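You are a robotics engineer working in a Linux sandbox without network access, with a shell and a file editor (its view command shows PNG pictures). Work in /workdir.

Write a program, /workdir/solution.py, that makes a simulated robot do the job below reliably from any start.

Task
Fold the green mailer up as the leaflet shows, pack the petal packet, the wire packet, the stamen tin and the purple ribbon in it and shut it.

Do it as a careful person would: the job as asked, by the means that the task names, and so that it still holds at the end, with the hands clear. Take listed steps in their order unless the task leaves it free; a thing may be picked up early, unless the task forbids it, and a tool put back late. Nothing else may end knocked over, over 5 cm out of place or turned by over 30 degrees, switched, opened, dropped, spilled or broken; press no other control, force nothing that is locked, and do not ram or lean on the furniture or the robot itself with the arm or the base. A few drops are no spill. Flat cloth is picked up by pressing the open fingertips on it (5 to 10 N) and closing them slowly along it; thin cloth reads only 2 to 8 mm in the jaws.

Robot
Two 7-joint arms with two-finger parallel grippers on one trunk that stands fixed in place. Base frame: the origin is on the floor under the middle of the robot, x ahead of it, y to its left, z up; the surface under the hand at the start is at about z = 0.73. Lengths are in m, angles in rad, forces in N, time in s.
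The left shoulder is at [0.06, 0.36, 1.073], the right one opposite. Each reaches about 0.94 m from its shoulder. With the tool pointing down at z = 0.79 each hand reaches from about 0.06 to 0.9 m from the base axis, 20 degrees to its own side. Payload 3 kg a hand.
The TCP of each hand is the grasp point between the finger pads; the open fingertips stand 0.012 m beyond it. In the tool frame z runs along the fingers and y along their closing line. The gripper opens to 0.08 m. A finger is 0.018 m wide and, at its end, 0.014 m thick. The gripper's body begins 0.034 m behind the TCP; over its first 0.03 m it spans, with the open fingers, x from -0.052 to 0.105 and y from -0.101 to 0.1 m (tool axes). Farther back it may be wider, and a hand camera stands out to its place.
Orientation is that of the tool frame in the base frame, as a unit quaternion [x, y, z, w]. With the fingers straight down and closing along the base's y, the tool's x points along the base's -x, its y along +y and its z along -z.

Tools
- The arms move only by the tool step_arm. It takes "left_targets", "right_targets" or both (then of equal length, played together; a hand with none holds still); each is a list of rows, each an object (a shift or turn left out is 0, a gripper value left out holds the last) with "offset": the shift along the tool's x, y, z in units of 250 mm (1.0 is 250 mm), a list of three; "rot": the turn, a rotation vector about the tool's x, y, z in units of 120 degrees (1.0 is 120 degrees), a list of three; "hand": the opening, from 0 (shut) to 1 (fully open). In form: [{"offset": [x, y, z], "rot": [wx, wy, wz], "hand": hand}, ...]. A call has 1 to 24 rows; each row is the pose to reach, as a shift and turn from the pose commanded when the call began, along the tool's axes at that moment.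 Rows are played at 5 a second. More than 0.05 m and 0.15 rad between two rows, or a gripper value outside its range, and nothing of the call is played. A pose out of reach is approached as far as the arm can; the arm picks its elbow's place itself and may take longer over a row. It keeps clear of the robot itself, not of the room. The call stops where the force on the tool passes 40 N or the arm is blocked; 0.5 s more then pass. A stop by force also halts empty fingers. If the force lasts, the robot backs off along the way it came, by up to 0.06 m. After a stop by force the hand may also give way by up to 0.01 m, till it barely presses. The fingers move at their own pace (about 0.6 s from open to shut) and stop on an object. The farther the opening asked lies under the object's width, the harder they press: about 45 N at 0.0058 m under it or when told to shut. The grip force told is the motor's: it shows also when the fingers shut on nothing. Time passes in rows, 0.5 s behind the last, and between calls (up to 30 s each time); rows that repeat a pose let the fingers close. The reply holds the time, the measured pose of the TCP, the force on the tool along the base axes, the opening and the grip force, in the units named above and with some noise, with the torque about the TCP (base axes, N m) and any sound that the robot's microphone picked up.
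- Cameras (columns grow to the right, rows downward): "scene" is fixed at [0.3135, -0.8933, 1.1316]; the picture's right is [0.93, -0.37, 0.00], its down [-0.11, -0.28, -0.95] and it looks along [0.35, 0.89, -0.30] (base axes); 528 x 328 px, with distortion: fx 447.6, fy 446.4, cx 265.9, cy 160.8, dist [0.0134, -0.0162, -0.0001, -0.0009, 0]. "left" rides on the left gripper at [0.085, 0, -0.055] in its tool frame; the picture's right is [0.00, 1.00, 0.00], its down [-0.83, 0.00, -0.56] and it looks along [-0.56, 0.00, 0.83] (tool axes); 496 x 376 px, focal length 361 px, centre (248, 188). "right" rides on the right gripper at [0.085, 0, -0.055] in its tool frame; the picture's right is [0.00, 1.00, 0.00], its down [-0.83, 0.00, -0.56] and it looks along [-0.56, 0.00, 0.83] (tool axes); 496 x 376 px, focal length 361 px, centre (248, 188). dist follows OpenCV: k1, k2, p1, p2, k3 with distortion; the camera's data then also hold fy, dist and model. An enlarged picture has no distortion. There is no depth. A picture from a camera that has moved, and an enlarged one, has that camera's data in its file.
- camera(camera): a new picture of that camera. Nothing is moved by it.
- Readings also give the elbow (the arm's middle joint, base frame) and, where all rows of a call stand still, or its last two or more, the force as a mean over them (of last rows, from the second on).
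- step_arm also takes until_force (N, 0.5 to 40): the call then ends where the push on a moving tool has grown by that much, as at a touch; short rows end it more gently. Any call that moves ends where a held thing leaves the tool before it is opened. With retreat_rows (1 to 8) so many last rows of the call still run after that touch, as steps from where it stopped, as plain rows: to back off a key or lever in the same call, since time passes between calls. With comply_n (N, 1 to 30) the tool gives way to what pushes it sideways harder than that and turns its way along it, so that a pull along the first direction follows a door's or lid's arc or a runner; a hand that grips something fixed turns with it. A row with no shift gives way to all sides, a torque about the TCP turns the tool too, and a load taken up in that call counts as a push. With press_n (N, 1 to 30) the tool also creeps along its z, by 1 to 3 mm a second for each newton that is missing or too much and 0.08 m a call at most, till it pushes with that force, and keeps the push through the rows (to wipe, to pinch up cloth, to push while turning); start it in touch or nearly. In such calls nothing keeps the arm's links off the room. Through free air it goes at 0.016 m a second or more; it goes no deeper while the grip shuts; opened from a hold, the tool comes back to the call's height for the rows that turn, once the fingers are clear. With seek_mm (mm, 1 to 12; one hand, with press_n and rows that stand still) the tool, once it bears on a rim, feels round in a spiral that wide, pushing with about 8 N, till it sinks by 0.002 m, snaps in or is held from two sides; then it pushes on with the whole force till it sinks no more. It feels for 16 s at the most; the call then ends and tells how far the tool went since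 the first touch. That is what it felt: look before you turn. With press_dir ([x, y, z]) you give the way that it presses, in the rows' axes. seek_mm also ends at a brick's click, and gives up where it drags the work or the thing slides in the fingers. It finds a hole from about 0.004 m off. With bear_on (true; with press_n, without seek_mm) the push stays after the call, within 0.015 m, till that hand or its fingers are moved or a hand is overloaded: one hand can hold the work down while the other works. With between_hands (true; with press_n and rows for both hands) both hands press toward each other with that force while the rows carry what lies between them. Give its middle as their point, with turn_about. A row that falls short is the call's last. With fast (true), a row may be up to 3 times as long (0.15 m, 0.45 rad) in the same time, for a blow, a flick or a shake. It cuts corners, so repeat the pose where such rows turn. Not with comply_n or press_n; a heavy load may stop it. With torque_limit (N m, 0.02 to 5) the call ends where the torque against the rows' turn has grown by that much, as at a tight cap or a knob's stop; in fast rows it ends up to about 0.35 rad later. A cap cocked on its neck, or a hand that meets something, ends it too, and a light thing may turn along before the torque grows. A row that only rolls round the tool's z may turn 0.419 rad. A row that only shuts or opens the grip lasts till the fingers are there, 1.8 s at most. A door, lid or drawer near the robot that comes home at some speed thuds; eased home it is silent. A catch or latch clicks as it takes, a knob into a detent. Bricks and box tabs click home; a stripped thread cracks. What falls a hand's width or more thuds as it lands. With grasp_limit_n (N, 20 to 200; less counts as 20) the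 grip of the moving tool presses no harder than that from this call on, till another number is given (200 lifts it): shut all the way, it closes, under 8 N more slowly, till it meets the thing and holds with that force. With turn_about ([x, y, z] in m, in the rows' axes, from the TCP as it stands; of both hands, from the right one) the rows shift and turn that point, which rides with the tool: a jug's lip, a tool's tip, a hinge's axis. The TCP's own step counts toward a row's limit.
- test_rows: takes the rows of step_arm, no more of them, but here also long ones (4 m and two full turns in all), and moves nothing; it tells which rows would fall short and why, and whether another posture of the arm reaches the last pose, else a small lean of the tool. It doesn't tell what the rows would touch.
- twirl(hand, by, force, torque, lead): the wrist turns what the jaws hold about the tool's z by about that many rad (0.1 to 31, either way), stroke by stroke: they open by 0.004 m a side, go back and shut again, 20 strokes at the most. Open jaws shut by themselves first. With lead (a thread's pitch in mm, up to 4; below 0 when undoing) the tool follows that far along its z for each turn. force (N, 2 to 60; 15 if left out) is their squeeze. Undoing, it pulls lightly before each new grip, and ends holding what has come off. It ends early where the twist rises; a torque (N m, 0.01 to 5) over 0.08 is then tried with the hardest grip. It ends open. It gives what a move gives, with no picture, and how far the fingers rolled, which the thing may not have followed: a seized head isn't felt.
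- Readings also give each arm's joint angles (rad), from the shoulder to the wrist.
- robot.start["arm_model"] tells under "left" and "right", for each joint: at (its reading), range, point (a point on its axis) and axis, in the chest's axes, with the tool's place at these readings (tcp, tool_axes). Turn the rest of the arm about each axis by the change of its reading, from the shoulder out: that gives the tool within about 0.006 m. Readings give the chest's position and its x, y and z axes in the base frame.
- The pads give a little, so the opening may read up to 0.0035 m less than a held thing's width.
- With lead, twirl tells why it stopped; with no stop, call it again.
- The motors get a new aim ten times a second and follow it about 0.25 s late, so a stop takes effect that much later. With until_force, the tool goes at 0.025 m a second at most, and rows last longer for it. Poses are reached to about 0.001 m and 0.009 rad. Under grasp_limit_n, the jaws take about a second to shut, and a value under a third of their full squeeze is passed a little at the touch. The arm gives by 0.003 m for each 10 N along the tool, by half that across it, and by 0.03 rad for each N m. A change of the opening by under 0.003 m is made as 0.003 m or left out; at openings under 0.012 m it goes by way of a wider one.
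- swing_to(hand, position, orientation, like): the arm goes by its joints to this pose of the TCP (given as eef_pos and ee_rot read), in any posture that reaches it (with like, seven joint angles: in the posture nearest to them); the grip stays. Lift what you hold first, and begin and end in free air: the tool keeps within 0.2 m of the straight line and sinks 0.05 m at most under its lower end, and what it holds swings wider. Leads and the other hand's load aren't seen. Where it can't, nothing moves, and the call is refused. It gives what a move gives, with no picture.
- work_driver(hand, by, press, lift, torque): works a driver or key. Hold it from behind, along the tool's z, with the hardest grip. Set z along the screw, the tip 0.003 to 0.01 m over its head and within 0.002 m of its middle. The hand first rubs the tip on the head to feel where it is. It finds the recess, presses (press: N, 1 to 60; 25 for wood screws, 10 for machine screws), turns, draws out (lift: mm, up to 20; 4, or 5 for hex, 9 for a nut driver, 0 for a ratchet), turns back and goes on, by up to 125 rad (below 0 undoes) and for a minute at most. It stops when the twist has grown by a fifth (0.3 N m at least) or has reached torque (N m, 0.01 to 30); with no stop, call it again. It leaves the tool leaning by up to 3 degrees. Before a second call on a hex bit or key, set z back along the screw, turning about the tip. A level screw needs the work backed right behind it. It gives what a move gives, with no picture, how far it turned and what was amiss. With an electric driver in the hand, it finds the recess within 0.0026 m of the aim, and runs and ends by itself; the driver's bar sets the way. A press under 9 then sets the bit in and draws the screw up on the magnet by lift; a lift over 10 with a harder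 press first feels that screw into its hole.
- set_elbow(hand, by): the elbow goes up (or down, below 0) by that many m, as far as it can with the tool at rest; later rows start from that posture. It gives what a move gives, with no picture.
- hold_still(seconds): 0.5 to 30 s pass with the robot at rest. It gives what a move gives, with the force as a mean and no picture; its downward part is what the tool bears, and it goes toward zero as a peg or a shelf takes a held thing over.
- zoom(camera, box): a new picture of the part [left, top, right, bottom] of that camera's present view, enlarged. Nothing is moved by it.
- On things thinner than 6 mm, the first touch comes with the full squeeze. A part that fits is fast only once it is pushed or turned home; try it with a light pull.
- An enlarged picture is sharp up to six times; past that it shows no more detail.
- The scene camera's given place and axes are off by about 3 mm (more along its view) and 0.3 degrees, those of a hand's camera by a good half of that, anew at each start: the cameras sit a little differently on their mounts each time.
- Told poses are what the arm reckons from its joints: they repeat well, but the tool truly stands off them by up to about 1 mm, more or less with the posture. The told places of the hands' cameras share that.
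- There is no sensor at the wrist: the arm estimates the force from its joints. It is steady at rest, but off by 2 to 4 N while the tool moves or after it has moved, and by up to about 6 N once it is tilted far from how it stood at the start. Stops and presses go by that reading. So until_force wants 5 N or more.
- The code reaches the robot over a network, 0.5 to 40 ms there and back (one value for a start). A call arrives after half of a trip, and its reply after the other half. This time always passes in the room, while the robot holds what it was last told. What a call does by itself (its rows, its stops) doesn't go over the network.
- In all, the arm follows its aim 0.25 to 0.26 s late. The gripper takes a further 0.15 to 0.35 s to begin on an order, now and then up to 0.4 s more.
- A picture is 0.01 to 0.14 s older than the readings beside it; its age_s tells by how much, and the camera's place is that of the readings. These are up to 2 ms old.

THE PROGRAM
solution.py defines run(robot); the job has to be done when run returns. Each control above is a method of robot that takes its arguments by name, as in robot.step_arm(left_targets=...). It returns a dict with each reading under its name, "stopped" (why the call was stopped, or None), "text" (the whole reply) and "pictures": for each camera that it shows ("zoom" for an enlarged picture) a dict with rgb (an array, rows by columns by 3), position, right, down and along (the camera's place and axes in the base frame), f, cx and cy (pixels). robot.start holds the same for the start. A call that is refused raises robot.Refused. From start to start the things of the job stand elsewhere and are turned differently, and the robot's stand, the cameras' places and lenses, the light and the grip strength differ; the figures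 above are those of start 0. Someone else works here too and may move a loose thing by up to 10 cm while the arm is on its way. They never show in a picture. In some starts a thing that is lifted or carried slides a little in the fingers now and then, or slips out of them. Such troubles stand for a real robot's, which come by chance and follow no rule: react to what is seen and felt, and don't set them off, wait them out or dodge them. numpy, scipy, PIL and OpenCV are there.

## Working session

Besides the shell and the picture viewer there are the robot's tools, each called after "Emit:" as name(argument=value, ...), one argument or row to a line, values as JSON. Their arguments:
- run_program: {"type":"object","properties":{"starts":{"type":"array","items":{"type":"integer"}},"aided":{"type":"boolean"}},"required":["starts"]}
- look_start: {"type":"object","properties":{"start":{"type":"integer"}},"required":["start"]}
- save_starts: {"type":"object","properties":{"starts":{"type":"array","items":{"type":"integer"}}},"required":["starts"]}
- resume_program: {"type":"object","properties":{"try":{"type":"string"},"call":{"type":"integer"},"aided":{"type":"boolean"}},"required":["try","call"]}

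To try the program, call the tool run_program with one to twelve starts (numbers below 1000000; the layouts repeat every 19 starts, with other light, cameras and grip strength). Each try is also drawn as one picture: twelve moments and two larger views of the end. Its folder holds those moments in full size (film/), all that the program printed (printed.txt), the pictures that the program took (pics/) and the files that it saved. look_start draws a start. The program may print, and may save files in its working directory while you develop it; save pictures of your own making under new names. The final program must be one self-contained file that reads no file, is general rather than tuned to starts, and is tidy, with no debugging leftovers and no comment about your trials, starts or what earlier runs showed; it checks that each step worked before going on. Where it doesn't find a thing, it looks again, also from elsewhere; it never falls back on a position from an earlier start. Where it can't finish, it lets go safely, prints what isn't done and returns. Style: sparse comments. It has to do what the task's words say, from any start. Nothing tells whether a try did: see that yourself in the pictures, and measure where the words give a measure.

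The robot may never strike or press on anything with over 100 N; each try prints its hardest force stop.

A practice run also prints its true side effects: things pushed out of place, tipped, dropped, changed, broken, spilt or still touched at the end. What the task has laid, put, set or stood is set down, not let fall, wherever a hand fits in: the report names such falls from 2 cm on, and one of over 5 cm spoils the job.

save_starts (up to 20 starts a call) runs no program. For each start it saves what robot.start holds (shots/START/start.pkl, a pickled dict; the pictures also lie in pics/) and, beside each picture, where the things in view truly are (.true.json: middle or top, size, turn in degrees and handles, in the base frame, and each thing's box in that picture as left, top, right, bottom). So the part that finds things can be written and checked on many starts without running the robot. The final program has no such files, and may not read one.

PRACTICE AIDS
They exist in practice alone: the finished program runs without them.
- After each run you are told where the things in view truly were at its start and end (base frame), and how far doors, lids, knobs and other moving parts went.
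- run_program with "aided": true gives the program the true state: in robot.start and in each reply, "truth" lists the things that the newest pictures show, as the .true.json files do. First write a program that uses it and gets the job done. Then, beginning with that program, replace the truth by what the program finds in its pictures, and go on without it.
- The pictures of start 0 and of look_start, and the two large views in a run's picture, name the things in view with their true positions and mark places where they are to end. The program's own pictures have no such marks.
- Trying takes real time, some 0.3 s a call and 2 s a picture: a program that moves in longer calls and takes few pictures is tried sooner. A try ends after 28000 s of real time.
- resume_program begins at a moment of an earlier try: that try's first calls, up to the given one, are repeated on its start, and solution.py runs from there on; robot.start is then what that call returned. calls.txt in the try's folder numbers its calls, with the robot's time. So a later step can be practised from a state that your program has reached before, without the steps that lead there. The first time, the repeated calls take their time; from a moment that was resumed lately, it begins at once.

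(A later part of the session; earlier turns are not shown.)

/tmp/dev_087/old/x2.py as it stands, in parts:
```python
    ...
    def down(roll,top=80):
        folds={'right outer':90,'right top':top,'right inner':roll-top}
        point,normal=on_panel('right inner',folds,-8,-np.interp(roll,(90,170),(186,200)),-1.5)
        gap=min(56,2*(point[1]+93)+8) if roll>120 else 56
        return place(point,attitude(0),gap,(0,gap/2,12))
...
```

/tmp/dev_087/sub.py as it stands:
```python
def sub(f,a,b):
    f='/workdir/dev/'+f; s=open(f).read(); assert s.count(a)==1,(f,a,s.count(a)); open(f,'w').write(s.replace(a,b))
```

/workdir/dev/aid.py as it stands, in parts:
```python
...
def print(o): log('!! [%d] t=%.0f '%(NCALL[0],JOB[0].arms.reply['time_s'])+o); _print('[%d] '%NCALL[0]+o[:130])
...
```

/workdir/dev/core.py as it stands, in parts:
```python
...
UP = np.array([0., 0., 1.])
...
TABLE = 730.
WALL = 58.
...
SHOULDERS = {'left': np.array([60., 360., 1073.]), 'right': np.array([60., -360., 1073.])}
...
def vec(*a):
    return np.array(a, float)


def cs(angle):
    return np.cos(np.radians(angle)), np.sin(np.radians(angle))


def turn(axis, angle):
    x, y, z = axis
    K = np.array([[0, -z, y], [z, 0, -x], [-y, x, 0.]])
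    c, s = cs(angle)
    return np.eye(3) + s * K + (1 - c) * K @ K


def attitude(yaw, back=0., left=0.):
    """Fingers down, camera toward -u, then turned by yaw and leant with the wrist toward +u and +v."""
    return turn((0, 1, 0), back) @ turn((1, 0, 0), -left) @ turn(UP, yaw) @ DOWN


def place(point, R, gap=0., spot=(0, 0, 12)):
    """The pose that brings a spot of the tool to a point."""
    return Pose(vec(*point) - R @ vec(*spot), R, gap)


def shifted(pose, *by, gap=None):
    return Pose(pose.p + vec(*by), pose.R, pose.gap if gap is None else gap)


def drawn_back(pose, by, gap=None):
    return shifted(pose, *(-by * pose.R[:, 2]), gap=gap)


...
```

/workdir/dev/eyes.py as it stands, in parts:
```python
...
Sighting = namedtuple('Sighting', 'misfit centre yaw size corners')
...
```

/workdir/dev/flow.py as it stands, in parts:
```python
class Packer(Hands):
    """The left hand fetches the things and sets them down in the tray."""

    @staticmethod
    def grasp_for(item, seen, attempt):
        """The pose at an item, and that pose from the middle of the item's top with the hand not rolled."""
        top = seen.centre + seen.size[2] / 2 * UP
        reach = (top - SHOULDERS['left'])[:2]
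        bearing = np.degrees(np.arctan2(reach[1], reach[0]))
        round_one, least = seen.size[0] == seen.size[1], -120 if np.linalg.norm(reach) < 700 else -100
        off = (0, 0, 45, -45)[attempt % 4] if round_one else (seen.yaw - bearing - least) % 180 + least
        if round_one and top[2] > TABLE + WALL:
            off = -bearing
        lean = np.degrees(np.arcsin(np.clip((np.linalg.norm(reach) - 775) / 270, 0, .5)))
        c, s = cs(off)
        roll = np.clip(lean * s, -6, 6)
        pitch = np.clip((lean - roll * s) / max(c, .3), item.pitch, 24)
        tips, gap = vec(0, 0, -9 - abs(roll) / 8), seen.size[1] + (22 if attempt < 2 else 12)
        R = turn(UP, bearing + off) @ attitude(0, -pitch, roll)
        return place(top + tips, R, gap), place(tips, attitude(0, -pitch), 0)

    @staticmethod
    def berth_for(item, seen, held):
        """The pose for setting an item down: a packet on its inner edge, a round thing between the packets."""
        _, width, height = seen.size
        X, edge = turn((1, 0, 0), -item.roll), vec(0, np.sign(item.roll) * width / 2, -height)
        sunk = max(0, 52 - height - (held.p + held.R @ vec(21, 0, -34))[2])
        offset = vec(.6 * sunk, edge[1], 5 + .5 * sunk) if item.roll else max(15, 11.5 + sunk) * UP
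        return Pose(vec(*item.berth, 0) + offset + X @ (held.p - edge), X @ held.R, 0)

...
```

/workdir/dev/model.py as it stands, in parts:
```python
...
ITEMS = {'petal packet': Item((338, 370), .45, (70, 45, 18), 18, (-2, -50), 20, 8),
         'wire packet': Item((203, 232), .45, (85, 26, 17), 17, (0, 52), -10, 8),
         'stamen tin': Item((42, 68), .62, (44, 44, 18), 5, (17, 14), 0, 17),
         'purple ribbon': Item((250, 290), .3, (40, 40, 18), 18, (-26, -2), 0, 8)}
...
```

```bash
cd /workdir; dev/warn 090; grep -n "MISSING" runs/090*/log.txt | cut -c1-220 | awk -F'MISSING' '{print $1 $2}' | grep -E " \[\]"; sed -n '/^\[25[5-9]\]/,/^!! \[267\]/p' runs/090_start51/log.txt | cut -c1-200 | tail -30
```

```text
=== 090_start45 lfw lfw ffw cbw ffw fbw N ht frbe frfe lrs N ht flbe flfe lls N hbtftf ftf flw hbtfrw hbtfrw frw cl N
   pinch_up_front 27 stopped in row 1 (right hand): the force on the tool passed its li | [27] t=34 trying to lift the front wall: a hand was stopped: stopped in row 1 (right ha | [123]look 153/168 (0.9,3.3,0.0) | [131]look 158/179 (0.8,4.6,0.1) | [137]look 180/198 (0.6,3.7,0.1) | [211]look 186/197 (-0.4,4.1,0.3) | [233]look 182/197 (-0.5,3.9,0.2) | [253]look 181/197 (-0.6,3.6,0.2) | [273]look 186/197 (-0.3,3.5,0.1) | [321]look 100/100 (-0.0,3.2,0.0) | [333] t=635 The mailer is folded, packed and shut.
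=== 090_start51 lfw ffw cbw ffw fbw N ht frbe frfe lrs N ht flbe flfe lls N hbtftf ftf flw hbtfrw hbtfrw frw cl N
   259: l joint 5, 6 at its end  20 | 260: l joint 5, 6 at its end  16 | 261: l joint 5, 6 at its end  15 | 262:carry l joint 5, 6 at its end  11 | 263:carry l joint 5, 6 at its end  11 | 264:carry l joint 5, 6 at its end  23 | 265:carry l joint 5, 6 at its end  20 | [267] t=505 trying to pack the stamen tin: an arm cannot follow its way | 294: l joint 5, 6 at its end  20 | 295: l joint 5, 6 at its end  12 | 296: l joint 5, 6 at its end  13 | 297:carry l joint 5, 6 at its end  10 | 298:carry l joint 5, 6 at its end  23 | 299:carry l joint 5, 6 at its end  19 | 300:carry l joint 5, 6 at its end  18 | [302] t=550 trying to pack the stamen tin: an arm cannot follow its way | lower 344 stopped in row 3 (left hand): the force on the tool changed by as | [344] t=612 trying to pack the purple ribbon: a hand was stopped: stopped in row 3 (lef | [426] t=782 The mailer is folded, packed and shut.
=== 090_start52 lfw lfw ffw cbw ffw ffw fbw N ht frbe frfe lrs N ht flbe flfe lls N hbtftf ftf flw hbtfrw hbtfrw frw cl N
   54:overfold_front r joint 4 at its end (1  18 | 95: l the arm would meet the 6 | 96: l the arm would meet the 14 | 97: l the arm would meet the 22 | 98: l the arm would meet the 29 | 99:overfold_front l the arm would meet the 34 | 100:overfold_front l the arm would meet the 37 | 101:overfold_front l the arm would meet the 40 | 102:overfold_front l the arm would meet the 43 | 103:overfold_front l the arm would meet the 23 | 104:overfold_front l the arm would meet the 23 | 105:overfold_front l the arm would meet the 23 | 106:overfold_front l the arm would meet the 23 | [106] t=177 trying to fold the front wall: an arm cannot follow its way | 107:back_off l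 the arm would meet the 6 | 108:back_off l the arm would meet the 6 | 109:back_off l the arm would meet the 6 | 110:back_off l the arm would meet the 6 | 111:back_off l the arm would meet the 15 | 112:back_off l the arm would meet the 15 | 113:back_off l the arm would meet the 15 | 114:back_off l the arm would meet the 15 | 115:back_off l the arm would meet the 15 | [352]look 289/366 (1.3,0.4,0.1)tuck:76/52 | [359]look 72/76 (0.5,-0.6
=== 090_start59 lfw ffw cbw ffw fbw N ht frbe frfe lrs N ht flbe flfe lls N hbtftf ftf flw hbtfrw hbtfrw frw cl N
   [330] t=638 The mailer is folded, packed and shut.
runs/090_start45/log.txt:290:[279]  [] pp[-2, -45, 12] t0 y179  wp[0, 54, 11] t0 y180  st[17, 18, 12] t0 y91  pr[-26, 2, 12] t0 y-94
runs/090_start51/log.txt:427:[372]  [] pp[-2, -49, 12] t0 y-180  wp[1, 51, 11] t0 y-180  st[17, 13, 12] t0 y-27  pr[-25, -1, 12] t0 y-171
runs/090_start52/log.txt:351:[325]  [] pp[0, -50, 12] t0 y179  wp[1, 51, 11] t0 y179  st[18, 13, 12] t0 y126  pr[-24, -3, 12] t0 y-59
runs/090_start59/log.txt:285:[276]  [] pp[-3, -50, 12] t0 y0  wp[1, 51, 11] t0 y0  st[15, 11, 12] t0 y-103  pr[-27, -3, 12] t0 y81
[255]   carry t=492 L[0,2,-2]w41.4/32N off(0.3,1.2,0.0) 
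    twisted left[0.8, 0.7, 0.1, 1.9, 2.6, -0.5, -1.8]
[256]   carry t=493 L[-1,4,-2]w41.4/32N off(0.4,0.9,0.0) 
    q r[-0.3,-0.2,-0.0,2.4,0.3,1.1,-2.1]e(0.7,0.4,0.4|0.21)
[258] LOOK 37 191/199 (510,-219,-0.1)  err(-0.2,-0.8,-0.1) 
    twisted left[0.9, 0.7, -0.1, 1.6, 2.9, -0.6, -2.1]
    > 259 left hand out of reach, approached as far as the arm can: row 4 (row 4: joint 5, 6 at its end (1 is at the shoulder); short by 0.02 m and 0.0 rad)
    twisted left[0.9, 0.8, -0.1, 1.6, 2.8, -0.6, -2.1]
    > 260 left hand out of reach, approached as far as the arm can: row 1 (row 1: joint 5, 6 at its end (1 is at the shoulder); short by 0.016 m and 0.017 rad)
    twisted left[0.9, 0.8, -0.1, 1.6, 2.8, -0.6, -2.1]
    > 261 left hand out of reach, approached as far as the arm can: row 1 (row 1: joint 5, 6 at its end (1 is at the shoulder); short by 0.015 m and 0.017 rad)
    twisted left[0.9, 0.8, -0.1, 1.6, 2.8, -0.6, -2.1]
    > 262 left hand out of reach, approached as far as the arm can: row 1 (row 1: joint 5, 6 at its end (1 is at the shoulder); short by 0.011 m and 0.017 rad)
    twisted left[0.9, 0.8, -0.1, 1.6, 2.8, -0.6, -2.1]
    > 263 left hand out of reach, approached as far as the arm can: row 1 (row 1: joint 5, 6 at its end (1 is at the shoulder); short by 0.011 m and 0.017 rad)
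    twisted left[0.9, 0.8, -0.1, 1.6, 2.8, -0.6, -2.1]
    > 264 left hand out of reach, approached as far as the arm can: row 1 (row 1: joint 5, 6 at its end (1 is at the shoulder); short by 0.023 m and 0.035 rad)
    twisted left[0.9, 0.8, -0.1, 1.6, 2.8, -0.6, -2.1]
    > 265 left hand out of reach, approached as far as the arm can: row 1 (row 1: joint 5, 6 at its end (1 is at the shoulder); short by 0.02 m and 0.017 rad)
[265]   carry t=501 L[0,3,1]w41.4/32N off(0.4,0.9,0.3) 
    twisted left[0.9, 0.3, -0.3, 2.6, 2.6, 0.0, -2.4]
[266]   put_in t=503 L[-1,1,1]w41.4/32N off(0.1,1.2,0.1) 
    twisted left[1.0, 0.4, -0.3, 2.6, 2.6, 0.1, -2.3]
[267]   lower t=505 L[2,1,1]w41.4/32N off(0.1,1.2,0.1) 
!! [267] t=505 trying to pack the stamen tin: an arm cannot follow its way
```

```bash
cd /workdir; sed -n '/^\[33[5-9]\]/,/^\[37/p' runs/090_start51/log.txt | cut -c1-200 | head -50; echo; sed -n '/^== \[9[0-9]\]/,/^== \[1[1-2]/p' runs/090_start52/log.txt | cut -c1-200 | head -40; echo;  sed -n '/^== /,/^!! /p' runs/090_start45/log.txt | cut -c1-200 | head -20
```

```text
[337] SIGHT 50 purple ribbon None
    q l[0.1,-0.6,0.3,2.7,0.2,1.1,0.2]e(-0.4,0.1,-0.3|0.11)
[339] SIGHT 51 purple ribbon [443.0, 199.0, 797.0] yaw 67 m3.0 h18 err[-21.3, 3.0, 52.0]
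[339] SIGHT 52 purple ribbon [465.0, 195.0, 745.0] yaw -20 m0.3 h18 err[1.1, -0.5, -0.0]
    q l[0.1,-0.0,0.3,2.7,0.0,0.3,-0.0]e(-0.1,-0.3,0.2|0.21)
[341]   close_in_on t=608 L[1,1,-1] off(0.3,1.1,0.1) 
[342] SIGHT 53 purple ribbon [464.0, 196.0, 745.0] yaw -1 m0.3 h18 err[-0.2, 0.1, -0.0]
[343]   put_in t=610 L[1,2,-1] off(0.3,0.9,0.1) 
    > 344 stopped in row 3 (left hand): the force on the tool changed by as much as was asked; the commanded pose now lies on the row's line, as far along as the tool got
[344]   lower t=612 L[0,1,0] off(0.3,0.9,0.1) 
!! [344] t=612 trying to pack the purple ribbon: a hand was stopped: stopped in row 3 (left hand): the force on the tool changed by as much as was asked; the c
[345]   back_off t=613 L[0,0,-1] off(0.3,0.9,0.1) 
[346]   back_off t=614 L[0,0,0] off(0.3,1.1,0.1) 
    q l[0.3,0.0,0.3,2.2,0.3,0.8,-1.2]e(0.3,0.9,0.7|0.18) r[-0.3,-0.2,-0.0,2.4,0.3,1.1,-2.1]e(0.2,-0.1,0.1|0.20)
[349] LOOK 54 369/387 (510,-219,-0.0)  err(-0.3,-0.3,-0.0) 
    q l[0.7,0.4,0.2,1.8,-0.1,1.0,0.9]e(1.4,1.0,0.7|0.44)
    q l[0.7,0.6,0.2,1.5,-0.1,1.1,1.0]e(1.2,0.8,0.8|0.21)
[353] MISSING ['pr'] pp[-2, -49, 12] t0 y-180  wp[1, 51, 11] t0 y-180  st[17, 13, 12] t0 y-27
    q l[0.3,-0.2,-0.0,2.3,0.0,1.0,0.3]e(-0.4,1.1,0.3|0.28)
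[355] SIGHT 55 purple ribbon [466.0, 252.0, 799.0] yaw -4 m1.3 h18 err[-9.0, -6.1, 54.1]
[355] SIGHT 56 purple ribbon [476.0, 257.0, 745.0] yaw -10 m0.8 h18 err[0.7, -0.6, -0.0]
    q l[0.3,-0.1,-0.1,2.8,-0.0,0.3,0.0]e(-0.2,0.7,-0.3|0.40)
[357]   close_in_on t=630 L[-1,1,1] off(0.6,0.6,-0.1) 
[358] SIGHT 57 purple ribbon [475.0, 258.0, 745.0] yaw 2 m0.2 h18 err[0.0, -0.2, -0.0]
[359]   put_in t=631 L[0,2,0] off(0.6,0.6,-0.1) 
[360]   lower t=633 L[0,1,0] off(0.6,0.6,-0.1) 
[362]   put_in t=634 L[0,1,0]w38.6/32N off(0.6,0.6,-0.1) 
[363]   carry t=635 L[-2,1,-2]w38.6/32N off(0.6,0.6,-0.1) 
[364]   carry t=637 L[0,0,-3]w38.6/31N off(0.4,0.2,0.0) 
    q r[-0.3,-0.2,-0.0,2.4,0.3,1.1,-2.0]e(0.2,-0.0,0.1|0.12)
[366] LOOK 58 189/197 (510,-219,-0.1)  err(-0.4,-0.1,-0.1) 
[367]   carry t=642 L[0,-1,-1]e(1.9,0.5,1.4|0.4)w38.6/32N off(0.4,0.5,0.1) 
[368]   lower t=644 L[2,1,1]e(1.5,0.3,1.1|0.6)w38.6/32N off(0.4,0.3,0.1) 
[369]   put_in t=646 L[2,1,1]e(1.3,0.3,1.1|0.6) off(0.4,0.3,0.1) 
[370]   put_in t=648 L[-1,2,-1]e(2.1,0.4,1.2|0.4) off(0.4,0.4,0.2) 


== [19] t=21 lift the front wall
[20]   pinch_up_front t=25 R[-1,1,2] off(-0.6,-1.3,-0.0) 
[21]   press t=26 R[0,1,1] off(-0.6,-1.3,-0.0) 
[22]   press t=27 R[0,-1,0] off(-0.6,-1.3,-0.0) 
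[23]   press t=28 R[1,2,6] off(-0.6,-1.3,-0.0) 
[24]   pinch_up_front t=30 R[-1,-1,0] off(1.4,-1.1,0.1) 
[25]   pinch_up_front t=32 R[-1,-3,21] off(1.6,-1.1,0.1) 
[26]   pinch_up_front t=33 R[-2,-1,24] off(1.6,-1.1,0.1) 
    > 27 stopped in row 1 (right hand): the force on the tool passed its limit at 40 N (the readings are from after the stop); the commanded pose is now the measured one
[27]   pinch_up_front t=34 R[-2,1,1] off(3.8,-0.9,0.2) 
!! [27] t=34 trying to lift the front wall: a hand was stopped: stopped in row 1 (right hand): the force on the tool passed its limit at 40 N (the reading
== [32] t=39 lift the front wall
[33]   pinch_up_front t=42 R[-1,0,2]e(0.9,1.3,-0.1|0.5) off(-0.4,-1.4,-0.0) 
[34]   press t=43 R[0,0,0]e(1.4,1.5,-0.7|0.2) off(-0.4,-1.4,-0.0) 
[35]   press t=44 R[2,0,3]e(1.3,1.4,0.6|0.1) off(-0.4,-1.4,-0.0) 
[36]   press t=45 R[3,2,7] off(-0.4,-1.4,-0.0) 
[37]   pinch_up_front t=47 R[-2,0,1] off(2.7,-1.5,0.2) 
[38]   pinch_up_front t=49 R[-2,-3,27] off(2.7,-1.5,0.2) 
[39]   pinch_up_front t=50 R[-2,-3,26] off(2.7,-1.5,0.2) 
[40]   pinch_up_front t=51 R[-2,-4,26]w62.2/10N off(2.7,-1.5,0.2) 
```

```bash
cd /workdir; sed -n '/^\[24[3-9]\]/,/^\[256\]/p' runs/090_start51/log.txt | cut -c1-170 | head -30; echo ...; sed -n '/^!! \[302\]/,/^\[33[0-5]\] MISS/p' runs/090_start51/log.txt | cut -c1-170 | head -50; echo; sed -n '/^== \[8[0-9]\]/,/^== \[1[1-2]/p' runs/090_start52/log.txt | cut -c1-170 | head -50
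```

```text
[244] SIGHT 33 stamen tin None
    q l[0.3,-0.6,0.1,2.7,0.1,1.1,0.3]e(0.1,0.7,-0.2|0.28)
[246] SIGHT 34 stamen tin [369.0, 208.0, 797.0] yaw 82 m3.6 h18 err[-10.7, 2.0, 52.1]
[246] SIGHT 35 stamen tin [380.0, 206.0, 741.0] yaw 19 m0.6 h18 err[-0.2, 0.1, -4.1]
    twisted left[0.1, -0.2, 0.7, 3.0, 1.1, 0.1, -0.7]
    q l[0.1,-0.2,0.7,3.0,1.1,0.1,-0.7]e(0.3,-0.7,0.1|0.21)
    swung left[-0.0, -0.3, 0.8, 3.0, 1.2, 0.1, -0.8]e(-0.2,-0.5,0.1|0.16)
    twisted left[0.8, 0.2, -0.2, 2.6, 2.5, -0.0, -2.4]
[249]   close_in_on t=486 L[0,-1,1] off(0.3,1.2,0.0) 
[250] SIGHT 36 stamen tin [379.0, 206.0, 745.0] yaw -1 m0.3 h18 err[-0.9, 0.5, -0.1]
    twisted left[0.9, 0.3, -0.3, 2.6, 2.6, 0.1, -2.3]
[251]   put_in t=487 L[0,1,0] off(0.3,1.2,0.0) 
    twisted left[1.0, 0.4, -0.3, 2.6, 2.6, 0.1, -2.3]
[252]   lower t=489 L[-1,0,1] off(0.3,1.2,0.0) 
    twisted left[1.0, 0.4, -0.3, 2.6, 2.6, 0.1, -2.3]
[254]   put_in t=490 L[-1,0,1]w41.4/31N off(0.3,1.2,0.0) 
    twisted left[0.9, 0.3, -0.3, 2.6, 2.5, 0.0, -2.3]
[255]   carry t=492 L[0,2,-2]w41.4/32N off(0.3,1.2,0.0) 
    twisted left[0.8, 0.7, 0.1, 1.9, 2.6, -0.5, -1.8]
[256]   carry t=493 L[-1,4,-2]w41.4/32N off(0.4,0.9,0.0) 
...
!! [302] t=550 trying to pack the stamen tin: an arm cannot follow its way
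    twisted left[0.9, 0.4, -0.3, 2.5, 2.6, 0.1, -2.4]
[303]   back_off t=551 L[1,1,0] off(0.3,1.4,0.1) 
    twisted left[0.9, 0.2, -0.2, 2.6, 2.5, -0.0, -2.3]
[304]   back_off t=553 L[1,1,0]e(0.7,1.8,-0.3|0.1) off(0.3,1.4,0.1) 
    q l[-0.2,0.0,0.8,2.2,0.3,0.8,-1.2]e(-0.9,0.8,0.1|0.18) r[-0.3,-0.2,-0.0,2.4,0.3,1.1,-2.1]e(0.0,0.1,0.4|0.24)
    swung left[-0.2, 0.0, 0.8, 2.2, 0.3, 0.8, -1.2]e(-0.1,0.4,0.1|0.18)
[308] LOOK 44 370/387 (510,-219,-0.1)  err(-0.3,-0.3,-0.1) 
    q l[0.4,0.5,0.5,1.8,-0.3,1.0,1.0]e(0.1,-0.2,0.0|0.23)
    q l[0.5,0.6,0.5,1.5,-0.3,1.1,1.1]e(-0.0,0.4,0.4|0.23)
[312] MISSING ['st', 'pr'] pp[-2, -49, 12] t0 y-180  wp[1, 51, 11] t0 y-180
    q l[0.0,-0.2,0.3,2.3,0.1,1.0,0.2]e(-0.3,0.0,0.1|0.28)
[314] SIGHT 45 stamen tin None
    q l[0.1,-0.6,0.3,2.7,0.2,1.1,0.2]e(-0.3,-0.2,-0.1|0.00)
[316] SIGHT 46 stamen tin [369.0, 209.0, 797.0] yaw 82 m3.6 h18 err[-9.8, 1.7, 52.0]
[316] SIGHT 47 stamen tin [380.0, 207.0, 742.0] yaw 19 m0.5 h18 err[0.5, 0.0, -3.3]
    q l[-0.2,-0.3,0.9,3.0,0.1,0.2,0.9]e(-0.6,-0.4,-0.5|0.16)
    swung left[0.1, -0.3, 0.4, 3.0, -0.6, 0.2, 1.4]e(0.2,-0.1,0.0|0.34)
    twisted left[-0.9, -0.7, 1.9, 2.8, 1.5, 0.3, -0.1]
[319]   close_in_on t=578 L[1,3,-1] off(0.3,0.6,0.1) 
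[320] SIGHT 48 stamen tin [379.0, 207.0, 744.0] yaw -5 m0.2 h18 err[0.2, 0.3, -0.8]
    twisted left[-1.1, -0.8, 2.1, 2.7, 1.8, 0.4, -0.3]
[321]   put_in t=579 L[1,1,-1] off(0.3,0.6,0.1) 
    twisted left[-1.2, -0.9, 2.2, 2.7, 1.9, 0.4, -0.3]
[322]   lower t=581 L[0,1,-1] off(0.3,0.6,0.1) 
    twisted left[-1.2, -0.9, 2.2, 2.7, 1.9, 0.4, -0.3]
[324]   put_in t=582 L[-1,1,-1]w41.4/31N off(0.3,0.6,0.1) 
    twisted left[-1.1, -0.8, 2.1, 2.7, 1.7, 0.4, -0.2]
[325]   carry t=584 L[0,1,-2]w41.4/32N off(0.3,0.6,0.1) 
    twisted left[-1.3, -0.9, 2.1, 2.3, 1.4, 0.5, -0.2]
[326]   carry t=586 L[-2,1,-1]w41.4/31N off(0.4,0.3,0.1) 
    q r[-0.3,-0.2,-0.0,2.3,0.3,1.1,-2.0]e(0.3,0.2,0.3|0.20)
[328] LOOK 49 187/198 (510,-219,-0.1)  err(-0.4,-0.7,-0.2) 
    twisted left[-1.4, -1.3, 2.1, 1.5, 1.1, 0.8, 0.5]
[329]   carry t=590 L[-1,2,1]w41.4/32N off(0.5,0.8,0.2) 
    twisted left[-1.4, -1.3, 2.1, 1.5, 1.1, 0.8, 0.5]
[330]   lower t=593 L[-1,1,0]w41.4/31N off(0.5,0.8,0.2) 
    twisted left[-1.5, -1.3, 2.1, 1.5, 1.1, 0.8, 0.5]
[331]   put_in t=594 L[0,0,-2] off(0.5,0.8,0.2) 
[332]   put_in t=596 L[1,2,0] off(0.4,1.0,0.2) 
    q l[-1.4,-1.0,2.0,1.5,0.9,1.3,0.5]e(0.3,0.4,0.1|0.03)
[334] MISSING ['pr'] pp[-2, -49, 12] t0 y-180  wp[1, 51, 11] t0 y-180  st[17, 13, 12] t0 y-27

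== [88] t=156 fold the front wall
[89]   overfold_front t=160 L[1,-1,1] off(-0.3,-0.3,0.0) 
[90]   pin t=163 L[0,-2,-1] R[1,0,4] off(-0.3,-0.3,0.1) 
    twisted right[-1.9, -0.6, 2.3, 2.6, 1.0, 0.6, -0.6]
[91]   pin t=164 L[-1,-2,2] R[1,-1,3] off(-0.3,-0.3,0.1) 
    twisted right[-2.0, -0.6, 2.4, 2.6, 1.1, 0.5, -0.6]
[92]   press t=166 L[-1,-3,2] R[1,0,16] off(-0.4,-0.3,0.1) 
    twisted right[-2.0, -0.6, 2.4, 2.6, 1.1, 0.5, -0.6]
[93]   press t=166 L[-1,-3,2] R[3,1,24] off(-0.4,-0.3,0.1) 
[94]   overfold_front t=167 L[2,-1,2] R[3,1,25] off(-0.4,-0.3,0.1) 
    > 95 left hand out of reach, approached as far as the arm can: row 8 (row 8: the arm would meet the other arm; short by 0.006 m and 0.0 rad)
    > 96 left hand out of reach, approached as far as the arm can: row 1 (row 1: the arm would meet the other arm; short by 0.014 m and 0.0 rad)
    > 97 left hand out of reach, approached as far as the arm can: row 1 (row 1: the arm would meet the other arm; short by 0.022 m and 0.0 rad)
    > 98 left hand out of reach, approached as far as the arm can: row 1 (row 1: the arm would meet the other arm; short by 0.029 m and 0.0 rad)
    > 99 left hand out of reach, approached as far as the arm can: row 1 (row 1: the arm would meet the other arm; short by 0.034 m and 0.0 rad)
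    > 100 left hand out of reach, approached as far as the arm can: row 1 (row 1: the arm would meet the other arm; short by 0.037 m and 0.0 rad)
    > 101 left hand out of reach, approached as far as the arm can: row 1 (row 1: the arm would meet the other arm; short by 0.04 m and 0.0 rad)
    > 102 left hand out of reach, approached as far as the arm can: row 1 (row 1: the arm would meet the other arm; short by 0.043 m and 0.0 rad)
    > 103 left hand out of reach, approached as far as the arm can: row 1 (row 1: the arm would meet the other arm; short by 0.023 m and 0.0 rad)
    > 104 left hand out of reach, approached as far as the arm can: row 1 (row 1: the arm would meet the other arm; short by 0.023 m and 0.0 rad)
    > 105 left hand out of reach, approached as far as the arm can: row 1 (row 1: the arm would meet the other arm; short by 0.023 m and 0.0 rad)
    > 106 left hand out of reach, approached as far as the arm can: row 1 (row 1: the arm would meet the other arm; short by 0.023 m and 0.0 rad)
[106]   overfold_front t=177 L[-2,-3,4] R[4,1,24] off(-0.1,-0.4,-0.2) front=85
!! [106] t=177 trying to fold the front wall: an arm cannot follow its way
    > 107 left hand out of reach, approached as far as the arm can: row 1 (row 1: the arm would meet the other arm; short by 0.006 m and 0.0 rad)
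    > 108 left hand out of reach, approached as far as the arm can: row 1 (row 1: the arm would meet the other arm; short by 0.006 m and 0.0 rad)
    > 109 left hand out of reach, approached as far as the arm can: row 1 (row 1: the arm would meet the other arm; short by 0.006 m and 0.0 rad)
    > 110 left hand out of reach, approached as far as the arm can: row 1 (row 1: the arm would meet the other arm; short by 0.006 m and 0.0 rad)
[110]   back_off t=181 L[-3,-3,4] R[4,1,24] off(-0.1,-0.5,-0.2) front=94
    > 111 left hand out of reach, approached as far as the arm can: row 1 (row 1: the arm would meet the other arm; short by 0.015 m and 0.0 rad)
    > 112 left hand out of reach, approached as far as the arm can: row 1 (row 1: the arm would meet the other arm; short by 0.015 m and 0.0 rad)
    > 113 left hand out of reach, approached as far as the arm can: row 1 (row 1: the arm would meet the other arm; short by 0.015 m and 0.0 rad)
    > 114 left hand out of reach, approached as far as the arm can: row 1 (row 1: the arm would meet the other arm; short by 0.015 m and 0.0 rad)
    > 115 left hand out of reach, approached as far as the arm can: row 1 (row 1: the arm would meet the other arm; short by 0.015 m and 0.0 rad)
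[115]   back_off t=184 L[-2,-3,4] R[4,0,24] off(-0.1,-0.4,-0.3) 
    twisted right[-1.9, -0.6, 2.3, 2.6, 1.1, 0.5, -0.6]
[117]   back_off t=187 L[-1,-4,2] R[0,0,3] off(31.1,-7.3,-7.7) tilt5 front=48
[118]   back_off t=188 L[0,-3,1] R[1,0,0] off(34.7,-7.9,-8.3) tilt5 front=43
    q l[0.5,-0.1,0.2,2.4,0.4,0.7,-1.1]e(0.3,0.8,-0.4|0.24) r[-0.8,-0.4,0.3,2.5,0.4,1.1,-2.2]e(0.1,-0.3,-0.5|0.18)
[121] LOOK 15 428/458 (428,-244,-8.4) front=45 err(0.1,-0.3,-0.2) 
== [121] t=193 fold the front wall
```

```bash
cd /workdir; cat dev/kin.py; cat dev/off.py; head -c 600 dev/poses.json; echo; grep -h -B0 -A6 "SIGHT.*\(stamen\|purple\)" runs/087*/log.txt | grep -E "SIGHT.*7[34][0-9].0\]|twisted" | cut -c1-90 | uniq | head -60
```

```text
import pickle,json,numpy as np
from geo import *
AM=pickle.load(open('/workdir/shots/0/start.pkl','rb'))['arm_model']; CH=np.array([0,0,1.073])
POSES=json.load(open('/workdir/dev/poses.json'))
def rod(a,t):
    K=np.array([[0,-a[2],a[1]],[a[2],0,-a[0]],[-a[1],a[0],0]]); return np.eye(3)+np.sin(t)*K+(1-np.cos(t))*K@K
def fk(h,q):
    m=AM[h]; R=np.eye(3); t=CH.copy(); P=[];Ax=[]
    for a,p,q0,qi in zip(np.array(m['axis']),np.array(m['point']),m['at'],q):
        a=a/np.linalg.norm(a); P.append(R@p+t); Ax.append(R@a); Ri=rod(a,qi-q0); t=t+R@(p-Ri@p); R=R@Ri
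    return R@m['tcp']+t,R@np.array(m['tool_axes']).T,np.array(P),np.array(Ax)
def twist(R,h):
    z=-R[:,2]; ax=np.cross([0,0,1.],z); n=np.linalg.norm(ax); tv=ax/n*np.arctan2(n,z[2]) if n>1e-9 else ax*0
    Y=Rot.from_rotvec(-tv).as_matrix()@R@DOWN; y=np.degrees(np.arctan2(Y[1,0],Y[0,0])); c=-80 if h=='left' else 70
    return tv,(y-c+180)%360-180+c
def ik(h,p,R,q=None):
    lo,hi=np.array(AM[h]['range']).T
    if q is None:
        s=-1 if h=='left' else 1; az=np.arctan2(p[1]+.36*s,p[0]-.06); q=np.array([s*az,.5,0,2.,0,.7,-s*(twist(R,h)[1]*D-az)]); q=np.clip(q,lo,hi)
    for i in range(60):
        t,Rt,P,Ax=fk(h,q); e=np.r_[p-t,.3*Rot.from_matrix(R@Rt.T).as_rotvec()]
        J=np.vstack([np.cross(Ax,t-P).T,.3*Ax.T]); Ji=J.T@np.linalg.inv(J@J.T+2e-4*np.eye(6))
        g=np.array([0,0,-.1*q[2],0,-.02*q[4],0,0])+np.maximum(lo+.3-q,0)*.3+np.minimum(hi-.3-q,0)*.3
        dq=Ji@e+(np.eye(7)-Ji@J)@g*(i<50); q=np.clip(q+dq*min(1,.3/np.abs(dq).max()),lo,hi)
    return q,np.linalg.norm(e)*1e3,min((q-lo).min(),(hi-q).min())
def caps(h,q):
    t,R,P,Ax=fk(h,q); seg=lambda a,b,r:[(a+(b-a)*s,r) for s in np.linspace(0,1,6)]
    f=P[4]-Ax[4]*.384*np.sign(Ax[4]@(P[4]-P[3]))
    return seg(P[1],P[3],.065)+seg(f,P[4],.06)+seg(P[4],P[6]+0,.055)+seg(t-R[:,2]*.15,t-R[:,2]*.25,.048)
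def world(pose,lay):
    x,y,h=lay; M=Rz(h); return np.array([x,y,.73])+M@pose[0]*1e-3,M@pose[1]
def reach(tag,pairs,lays=None):
    """pairs: list of (left pose|None, right pose|None)"""
    out=[]
    for i,lay in (enumerate(POSES) if lays is None else lays.items()):
        err={'left':0,'right':0}; mg={'left':9,'right':9}; gap=999; low=999
        for pr in pairs:
            C=[]
            for h,ps in zip(('left','right'),pr):
                if ps is None: continue
                q,e,m=ik(h,*world(ps,lay)); err[h]=max(err[h],e); mg[h]=min(mg[h],m); C.append(caps(h,q))
                low=min(low,min(c[2]-r-.73 for c,r in C[-1])*1e3)
            if len(C)==2: gap=min(gap,min(np.linalg.norm(a-b)-r-s for a,r in C[0] for b,s in C[1])*1e3)
        f=''.join(' %s%s'%(h[0].upper(),'!%d'%err[h] if err[h]>2 else '~%.2f'%mg[h]) for h in err if err[h]>2 or mg[h]<.15)
        if gap<30: f+=' gap%d'%gap
        if low<35: f+=' low%d'%low
        if f: out.append('%s:%s'%(i,f))
    print(tag,'reach:',' |'.join(out) or 'ok')
import sys; sys.path.insert(0,'/workdir/dev')
import geo,kin
exec(open('/workdir/dev/core.py').read()); exec(open('/workdir/dev/model.py').read()); exec(open('/workdir/dev/eyes.py').read())
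SH={'front':'front','back':'back','lid':'lid','tuck':'tuck'}
for s in HANDS:
    for a,b in(('front ear','fe'),('back ear','be'),('wing','wing'),('outer','out'),('top','top'),('inner','in')): SH[s+' '+a]=s[0]+b
def G(f): return {SH[k]:v for k,v in f.items()}
def sweep(tag,steps,lim=6): geo.sweep(tag,[(l,p,G(f),o) for l,p,f,o in steps],lim)
def draw(poses,f,**k): geo.draw(poses,G(f),**k)
reach=kin.reach
def mir(p): return Pose(MIRROR@p.p,MIRROR@p.R@MIRROR,p.gap)
[[0.52205, -0.16111, 3.31057], [0.5453, -0.1674, 18.43637], [0.44687, -0.16706, -29.82723], [0.58984, -0.28985, -14.68921], [0.55498, -0.10078, -8.38347], [0.38789, -0.14871, -17.3505], [0.36425, -0.17899, 9.43248], [0.49309, -0.23102, -19.58199], [0.51711, -0.17325, -14.38963], [0.54369, -0.23787, 7.41539], [0.48194, -0.21605, 33.66344], [0.58082, -0.25876, -34.95244], [0.41115, -0.26107, -18.51221], [0.41973, -0.12033, -0.37282], [0.39489, -0.20098, 15.40132], [0.49577, -0.22467, 15.95309], [0.53644, -0.18719, 4.00344], [0.51143, -0.17294, -17.71128], [0.42797, -0.24292, 25.15468]]
[19] SIGHT 05 stamen tin [651.0, 225.0, 745.0] yaw 0 m0.4 h18 err[-2.5, -0.5, -0.0]
[19] SIGHT 06 purple ribbon [566.0, 231.0, 745.0] yaw 16 m0.3 h18 err[-1.6, -0.4, -0.5]
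[19] SIGHT 07 petal packet [644.0, 85.0, 744.0] yaw 87 m0.3 h18 err[-0.3, -1.1, -0.7]
[19] SIGHT 08 wire packet [562.0, 88.0, 739.0] yaw 87 m0.6 h17 err[3.3, -4.1, -5.5]
[19] SIGHT 09 stamen tin [649.0, 226.0, 745.0] yaw -1 m0.5 h18 err[-3.8, -0.2, -0.0]
[19] SIGHT 10 purple ribbon [569.0, 231.0, 741.0] yaw -3 m0.4 h18 err[0.8, 0.0, -4.0]
[257] SIGHT 35 stamen tin [651.0, 226.0, 745.0] yaw 0 m0.4 h18 err[-2.4, -0.4, -0.0]
[260] SIGHT 36 stamen tin [653.0, 227.0, 744.0] yaw -3 m0.3 h18 err[-0.3, 1.1, -0.9]
[277] SIGHT 38 purple ribbon [566.0, 231.0, 744.0] yaw 2 m0.4 h18 err[-1.7, -0.4, -0.6]
[280] SIGHT 39 purple ribbon [568.0, 232.0, 745.0] yaw -0 m0.2 h18 err[-0.4, 1.4, -0.0]
[19] SIGHT 07 petal packet [397.0, 346.0, 745.0] yaw 84 m0.4 h18 err[0.7, 1.3, -0.0]
[19] SIGHT 08 wire packet [485.0, 338.0, 739.0] yaw 84 m0.6 h17 err[4.1, 3.2, -5.5]
[19] SIGHT 09 stamen tin [380.0, 207.0, 740.0] yaw 19 m0.6 h18 err[0.2, 0.6, -4.6]
[19] SIGHT 10 purple ribbon [465.0, 196.0, 745.0] yaw -23 m0.3 h18 err[0.8, 0.1, -0.0]
[253] SIGHT 34 stamen tin [380.0, 207.0, 740.0] yaw 19 m0.7 h18 err[0.0, 0.6, -4.5]
    twisted left[0.1, -0.2, 0.7, 3.0, 1.1, 0.1, -0.8]
    twisted left[0.8, 0.2, -0.2, 2.7, 2.5, -0.0, -2.3]
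[257] SIGHT 35 stamen tin [379.0, 207.0, 745.0] yaw -1 m0.3 h18 err[-0.9, 0.9, -0.5]
    twisted left[0.9, 0.3, -0.3, 2.6, 2.6, 0.1, -2.4]
    twisted left[0.9, 0.4, -0.3, 2.5, 2.6, 0.1, -2.4]
[286] SIGHT 39 stamen tin [380.0, 207.0, 739.0] yaw 19 m0.6 h18 err[-0.1, 0.2, -6.0]
    twisted left[0.1, -0.2, 0.6, 3.0, 1.1, 0.0, -0.8]
    twisted left[-1.0, -0.5, 1.9, 2.8, 2.0, 0.4, -1.4]
[290] SIGHT 40 stamen tin [379.0, 208.0, 745.0] yaw -1 m0.3 h18 err[-0.9, 0.5, -0.4]
    twisted left[-1.2, -0.7, 2.1, 2.8, 2.1, 0.5, -1.5]
    twisted left[-1.2, -0.8, 2.1, 2.7, 2.2, 0.6, -1.5]
[309] SIGHT 43 purple ribbon [464.0, 196.0, 745.0] yaw -22 m0.4 h18 err[0.3, 0.1, -0.0]
[312] SIGHT 44 purple ribbon [464.0, 197.0, 745.0] yaw 0 m0.2 h18 err[-0.1, 0.7, -0.0]
[19] SIGHT 05 stamen tin [746.0, 123.0, 745.0] yaw 4 m0.7 h18 err[-1.6, 0.9, -0.0]
[19] SIGHT 06 purple ribbon [727.0, 203.0, 739.0] yaw -3 m0.6 h18 err[4.8, 0.3, -6.0]
[19] SIGHT 07 petal packet [620.0, 78.0, 739.0] yaw 18 m0.7 h18 err[4.5, -1.1, -6.0]
[19] SIGHT 08 wire packet [593.0, 160.0, 739.0] yaw 18 m0.9 h17 err[4.0, -0.3, -5.5]
[19] SIGHT 09 stamen tin [745.0, 123.0, 745.0] yaw 2 m0.8 h18 err[-3.0, 1.5, -0.0]
[19] SIGHT 10 purple ribbon [728.0, 204.0, 739.0] yaw 1 m1.0 h18 err[5.9, 0.8, -5.7]
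[268] SIGHT 33 stamen tin [747.0, 123.0, 745.0] yaw 5 m0.6 h18 err[-1.3, 0.9, -0.0]
[271] SIGHT 34 stamen tin [749.0, 122.0, 742.0] yaw 7 m0.3 h18 err[0.6, 0.4, -2.9]
[288] SIGHT 36 purple ribbon [727.0, 203.0, 739.0] yaw -3 m0.6 h18 err[4.7, -0.0, -6.0]
[291] SIGHT 37 purple ribbon [722.0, 203.0, 743.0] yaw -6 m0.1 h18 err[0.4, 0.2, -2.2]
[19] SIGHT 05 stamen tin [540.0, 240.0, 742.0] yaw -19 m0.4 h18 err[1.3, -0.1, -3.2]
[19] SIGHT 06 purple ribbon [516.0, 158.0, 745.0] yaw -5 m0.2 h18 err[0.5, 0.1, -0.0]
[19] SIGHT 07 petal packet [682.0, 201.0, 739.0] yaw 164 m0.5 h18 err[7.9, 0.0, -6.0]
[19] SIGHT 08 wire packet [658.0, 117.0, 739.0] yaw -15 m0.7 h17 err[8.1, -1.8, -5.5]
[19] SIGHT 09 stamen tin [540.0, 240.0, 743.0] yaw -0 m0.5 h18 err[1.3, -0.3, -1.8]
[19] SIGHT 10 purple ribbon [520.0, 157.0, 739.0] yaw -0 m0.4 h18 err[4.5, -0.9, -5.9]
[229] SIGHT 32 stamen tin [541.0, 240.0, 740.0] yaw -65 m0.7 h18 err[2.3, -0.1, -5.1]
[232] SIGHT 33 stamen tin [541.0, 239.0, 742.0] yaw -0 m0.4 h18 err[2.4, -0.6, -2.9]
[249] SIGHT 35 purple ribbon [516.0, 158.0, 745.0] yaw -5 m0.3 h18 err[0.4, 0.2, -0.0]
[252] SIGHT 36 purple ribbon [516.0, 158.0, 745.0] yaw -0 m0.2 h18 err[-0.1, 0.4, -0.3]
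[18] SIGHT 05 stamen tin [831.0, 219.0, 743.0] yaw -8 m0.5 h18 err[-2.2, -0.7, -1.6]
[18] SIGHT 06 purple ribbon [752.0, 215.0, 739.0] yaw -2 m0.4 h18 err[3.8, -0.1, -6.0]
[18] SIGHT 07 petal packet [846.0, 78.0, 739.0] yaw 93 m0.8 h18 err[5.8, -2.2, -6.0]
[18] SIGHT 08 wire packet [761.0, 73.0, 739.0] yaw 93 m0.7 h17 err[5.6, -1.8, -5.5]
[18] SIGHT 09 stamen tin [832.0, 220.0, 742.0] yaw 7 m0.7 h18 err[-1.1, -0.3, -3.1]
[18] SIGHT 10 purple ribbon [754.0, 215.0, 739.0] yaw 2 m1.1 h18 err[6.0, 0.5, -6.0]
[245] SIGHT 33 stamen tin [829.0, 219.0, 745.0] yaw -7 m0.4 h18 err[-3.7, -0.6, -0.0]
[248] SIGHT 34 stamen tin [834.0, 218.0, 743.0] yaw 5 m0.3 h18 err[0.5, -1.5, -2.0]
[265] SIGHT 36 purple ribbon [752.0, 215.0, 739.0] yaw -3 m0.6 h18 err[3.8, 0.2, -6.0]
[268] SIGHT 37 purple ribbon [748.0, 215.0, 744.0] yaw 1 m0.2 h18 err[-0.2, -0.5, -0.8]
[18] SIGHT 05 stamen tin [753.0, 155.0, 739.0] yaw -7 m0.5 h18 err[3.6, 0.5, -6.0]
[18] SIGHT 06 purple ribbon [783.0, 237.0, 739.0] yaw 14 m1.0 h18 err[7.2, 1.2, -6.0]
```

```bash
cd /workdir; cat > /tmp/a.py <<'E'
exec(open('/workdir/dev/off.py').read())
print(np.round(kin.AM['left']['range'],2).tolist())
for reach in (280,320,360,400,440,480,520):
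    o='%d:'%reach
    for pitch in (17,8,0,-8):
        o+=' | p%d'%pitch
        R=turn(UP,-25)@attitude(0,-pitch); c,s=cs(-25)
        g=place(vec(60+reach*c,360+reach*s,745),R)
        for ps in (shifted(drawn_back(g,70),0,0,60),g):
            q,e,m=kin.ik('left',ps.p/1e3,ps.R); o+=' %.2f/%.2f%s'%(q[5],q[3],'!%d'%e if e>2 else '')
    print(o)
E
python3 /tmp/a.py
```

```text
[[-2.86, 2.86], [-1.73, 1.73], [-2.86, 2.86], [0.1, 3.04], [-2.86, 2.86], [-0.58, 3.12], [-3.65, 2.08]]
280: | p17 1.11/3.04!331 -0.58/3.04!36 | p8 0.41/3.04!147 -0.41/3.04!17 | p0 0.50/3.04!41 -0.14/3.01 | p-8 0.65/2.97 0.10/2.94
320: | p17 0.10/3.04!153 -0.58/3.00!15 | p8 0.28/3.04!43 -0.31/2.96 | p0 0.47/2.97 -0.05/2.90 | p-8 0.65/2.85 0.18/2.83
360: | p17 0.00/3.04!44 -0.51/2.90 | p8 0.26/2.98 -0.22/2.85 | p0 0.47/2.85 0.03/2.79 | p-8 0.66/2.72 0.25/2.71
400: | p17 0.01/2.98 -0.41/2.80 | p8 0.28/2.85 -0.13/2.74 | p0 0.49/2.73 0.10/2.67 | p-8 0.69/2.59 0.32/2.58
440: | p17 0.03/2.85 -0.32/2.69 | p8 0.30/2.73 -0.05/2.62 | p0 0.52/2.60 0.17/2.55 | p-8 0.72/2.46 0.39/2.46
480: | p17 0.07/2.73 -0.24/2.57 | p8 0.34/2.60 0.02/2.50 | p0 0.55/2.47 0.25/2.42 | p-8 0.76/2.32 0.46/2.32
520: | p17 0.11/2.60 -0.16/2.45 | p8 0.38/2.47 0.10/2.37 | p0 0.60/2.33 0.32/2.28 | p-8 0.81/2.18 0.54/2.18
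```

```bash
cd /workdir; cat > /tmp/e.py <<'E'
exec(open('/workdir/dev/sub.py').read())
s=open('/workdir/dev/flow.py').read()
a=s.index('    @staticmethod\n    def grasp_for'); b=s.index('    @staticmethod\n    def berth_for')
new='''    @staticmethod
    def grasp_for(item, seen, attempt):
        """The pose at an item, leant to suit the arm's reach, and the hand's pose from its top for setting down."""
        top = seen.centre + seen.size[2] / 2 * UP
        x, y, _ = top - SHOULDERS['left']
        reach, bearing = np.hypot(x, y), np.degrees(np.arctan2(y, x))
        round_one, least = seen.size[0] == seen.size[1], -120 if reach < 700 else -100
        off = (0, 0, 45, -45)[attempt % 4] if round_one else (seen.yaw - bearing - least) % 180 + least
        if round_one and top[2] > TABLE + WALL:
            off = -bearing
        lean, most = np.degrees(np.arcsin(np.clip((reach - 775) / 270, 0, .5))), (reach - 335) / 5.5
        c, s = cs(off)
        roll = np.clip(min(lean, most) * s, -6, 6)
        pitch = np.clip((lean - roll * s) / max(c, .3), item.pitch, 24)
        tips, gap = vec(0, 0, -9 - abs(roll) / 8), seen.size[1] + (22 if attempt < 2 else 12)
        R = turn(UP, bearing + off) @ attitude(0, -np.clip((most - roll * s) / c, -8, pitch) if c > .3 else -pitch, roll)
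        return place(top + tips, R, gap), place(tips, attitude(0, -pitch), 0)

'''
new=new.replace('''        R = turn(UP, bearing + off) @ attitude(0, -np.clip((most - roll * s) / c, -8, pitch) if c > .3 else -pitch, roll)
        return place(top + tips, R, gap), place(tips, attitude(0, -pitch), 0)
''','''        eased = np.clip((most - roll * s) / c, -8, pitch) if c > .3 else pitch
        R = turn(UP, bearing + off) @ attitude(0, -eased, roll)
        return place(top + tips, R, gap), place(tips, attitude(0, -pitch), 0)
''')
open('/workdir/dev/flow.py','w').write(s[:a]+new+s[b:])
E
python3 /tmp/e.py; dev/b
cat > /tmp/a.py <<'E'
exec(open('/workdir/dev/off.py').read()); exec(open('/workdir/dev/job.py').read()); exec(open('/workdir/dev/flow.py').read())
for reach in (260,290,320,360,400,440):
    o='%d:'%reach
    for name,yaws in (('stamen tin',[0]),('purple ribbon',[0]),('petal packet',[-25,20,65,110])):
        it=ITEMS[name]
        for yaw in yaws:
            c,s=cs(-25); seen=Sighting(0,vec(60+reach*c,360+reach*s,745),yaw,vec(*it.size),None)
            g=Packer.grasp_for(it,seen,0)[0]; o+=' |'
            for ps in (shifted(drawn_back(g,70),0,0,60),g):
                q,e,m=kin.ik('left',ps.p/1e3,ps.R); o+=' %.1f/%.2f%s'%(q[5],q[3],'!%d'%e if e>2 else '')
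    print(o)
E
python3 /tmp/a.py
```

```text
260: | 0.7/3.03 0.1/3.00 | 0.7/3.03 0.1/3.00 | 0.7/3.03 0.1/3.00 | 0.7/3.00 0.1/2.97 | 0.7/2.99 0.3/2.87 | 0.7/3.00 0.1/2.97
290: | 0.6/2.94 0.1/2.91 | 0.6/2.94 0.1/2.91 | 0.6/2.94 0.1/2.91 | 0.6/2.93 0.1/2.91 | 0.7/2.90 0.4/2.81 | 0.6/2.94 0.1/2.91
320: | 0.5/2.93 0.0/2.88 | 0.5/2.93 0.0/2.88 | 0.5/2.93 0.0/2.88 | 0.5/2.93 0.0/2.88 | 0.6/2.91 0.1/2.83 | 0.5/2.93 0.0/2.88
360: | 0.4/2.92 -0.1/2.83 | 0.4/2.92 -0.1/2.83 | 0.4/2.92 -0.1/2.83 | 0.4/2.92 -0.1/2.83 | 0.5/2.84 0.1/2.77 | 0.4/2.92 -0.1/2.83
400: | 0.2/2.91 -0.2/2.77 | 0.3/2.85 -0.1/2.74 | 0.3/2.85 -0.1/2.74 | 0.4/2.81 -0.1/2.72 | 0.5/2.71 0.1/2.65 | 0.4/2.81 -0.1/2.72
440: | 0.0/2.85 -0.3/2.69 | 0.3/2.73 -0.1/2.62 | 0.3/2.73 -0.1/2.62 | 0.4/2.68 0.0/2.60 | 0.5/2.59 0.2/2.53 | 0.4/2.68 0.0/2.60
```

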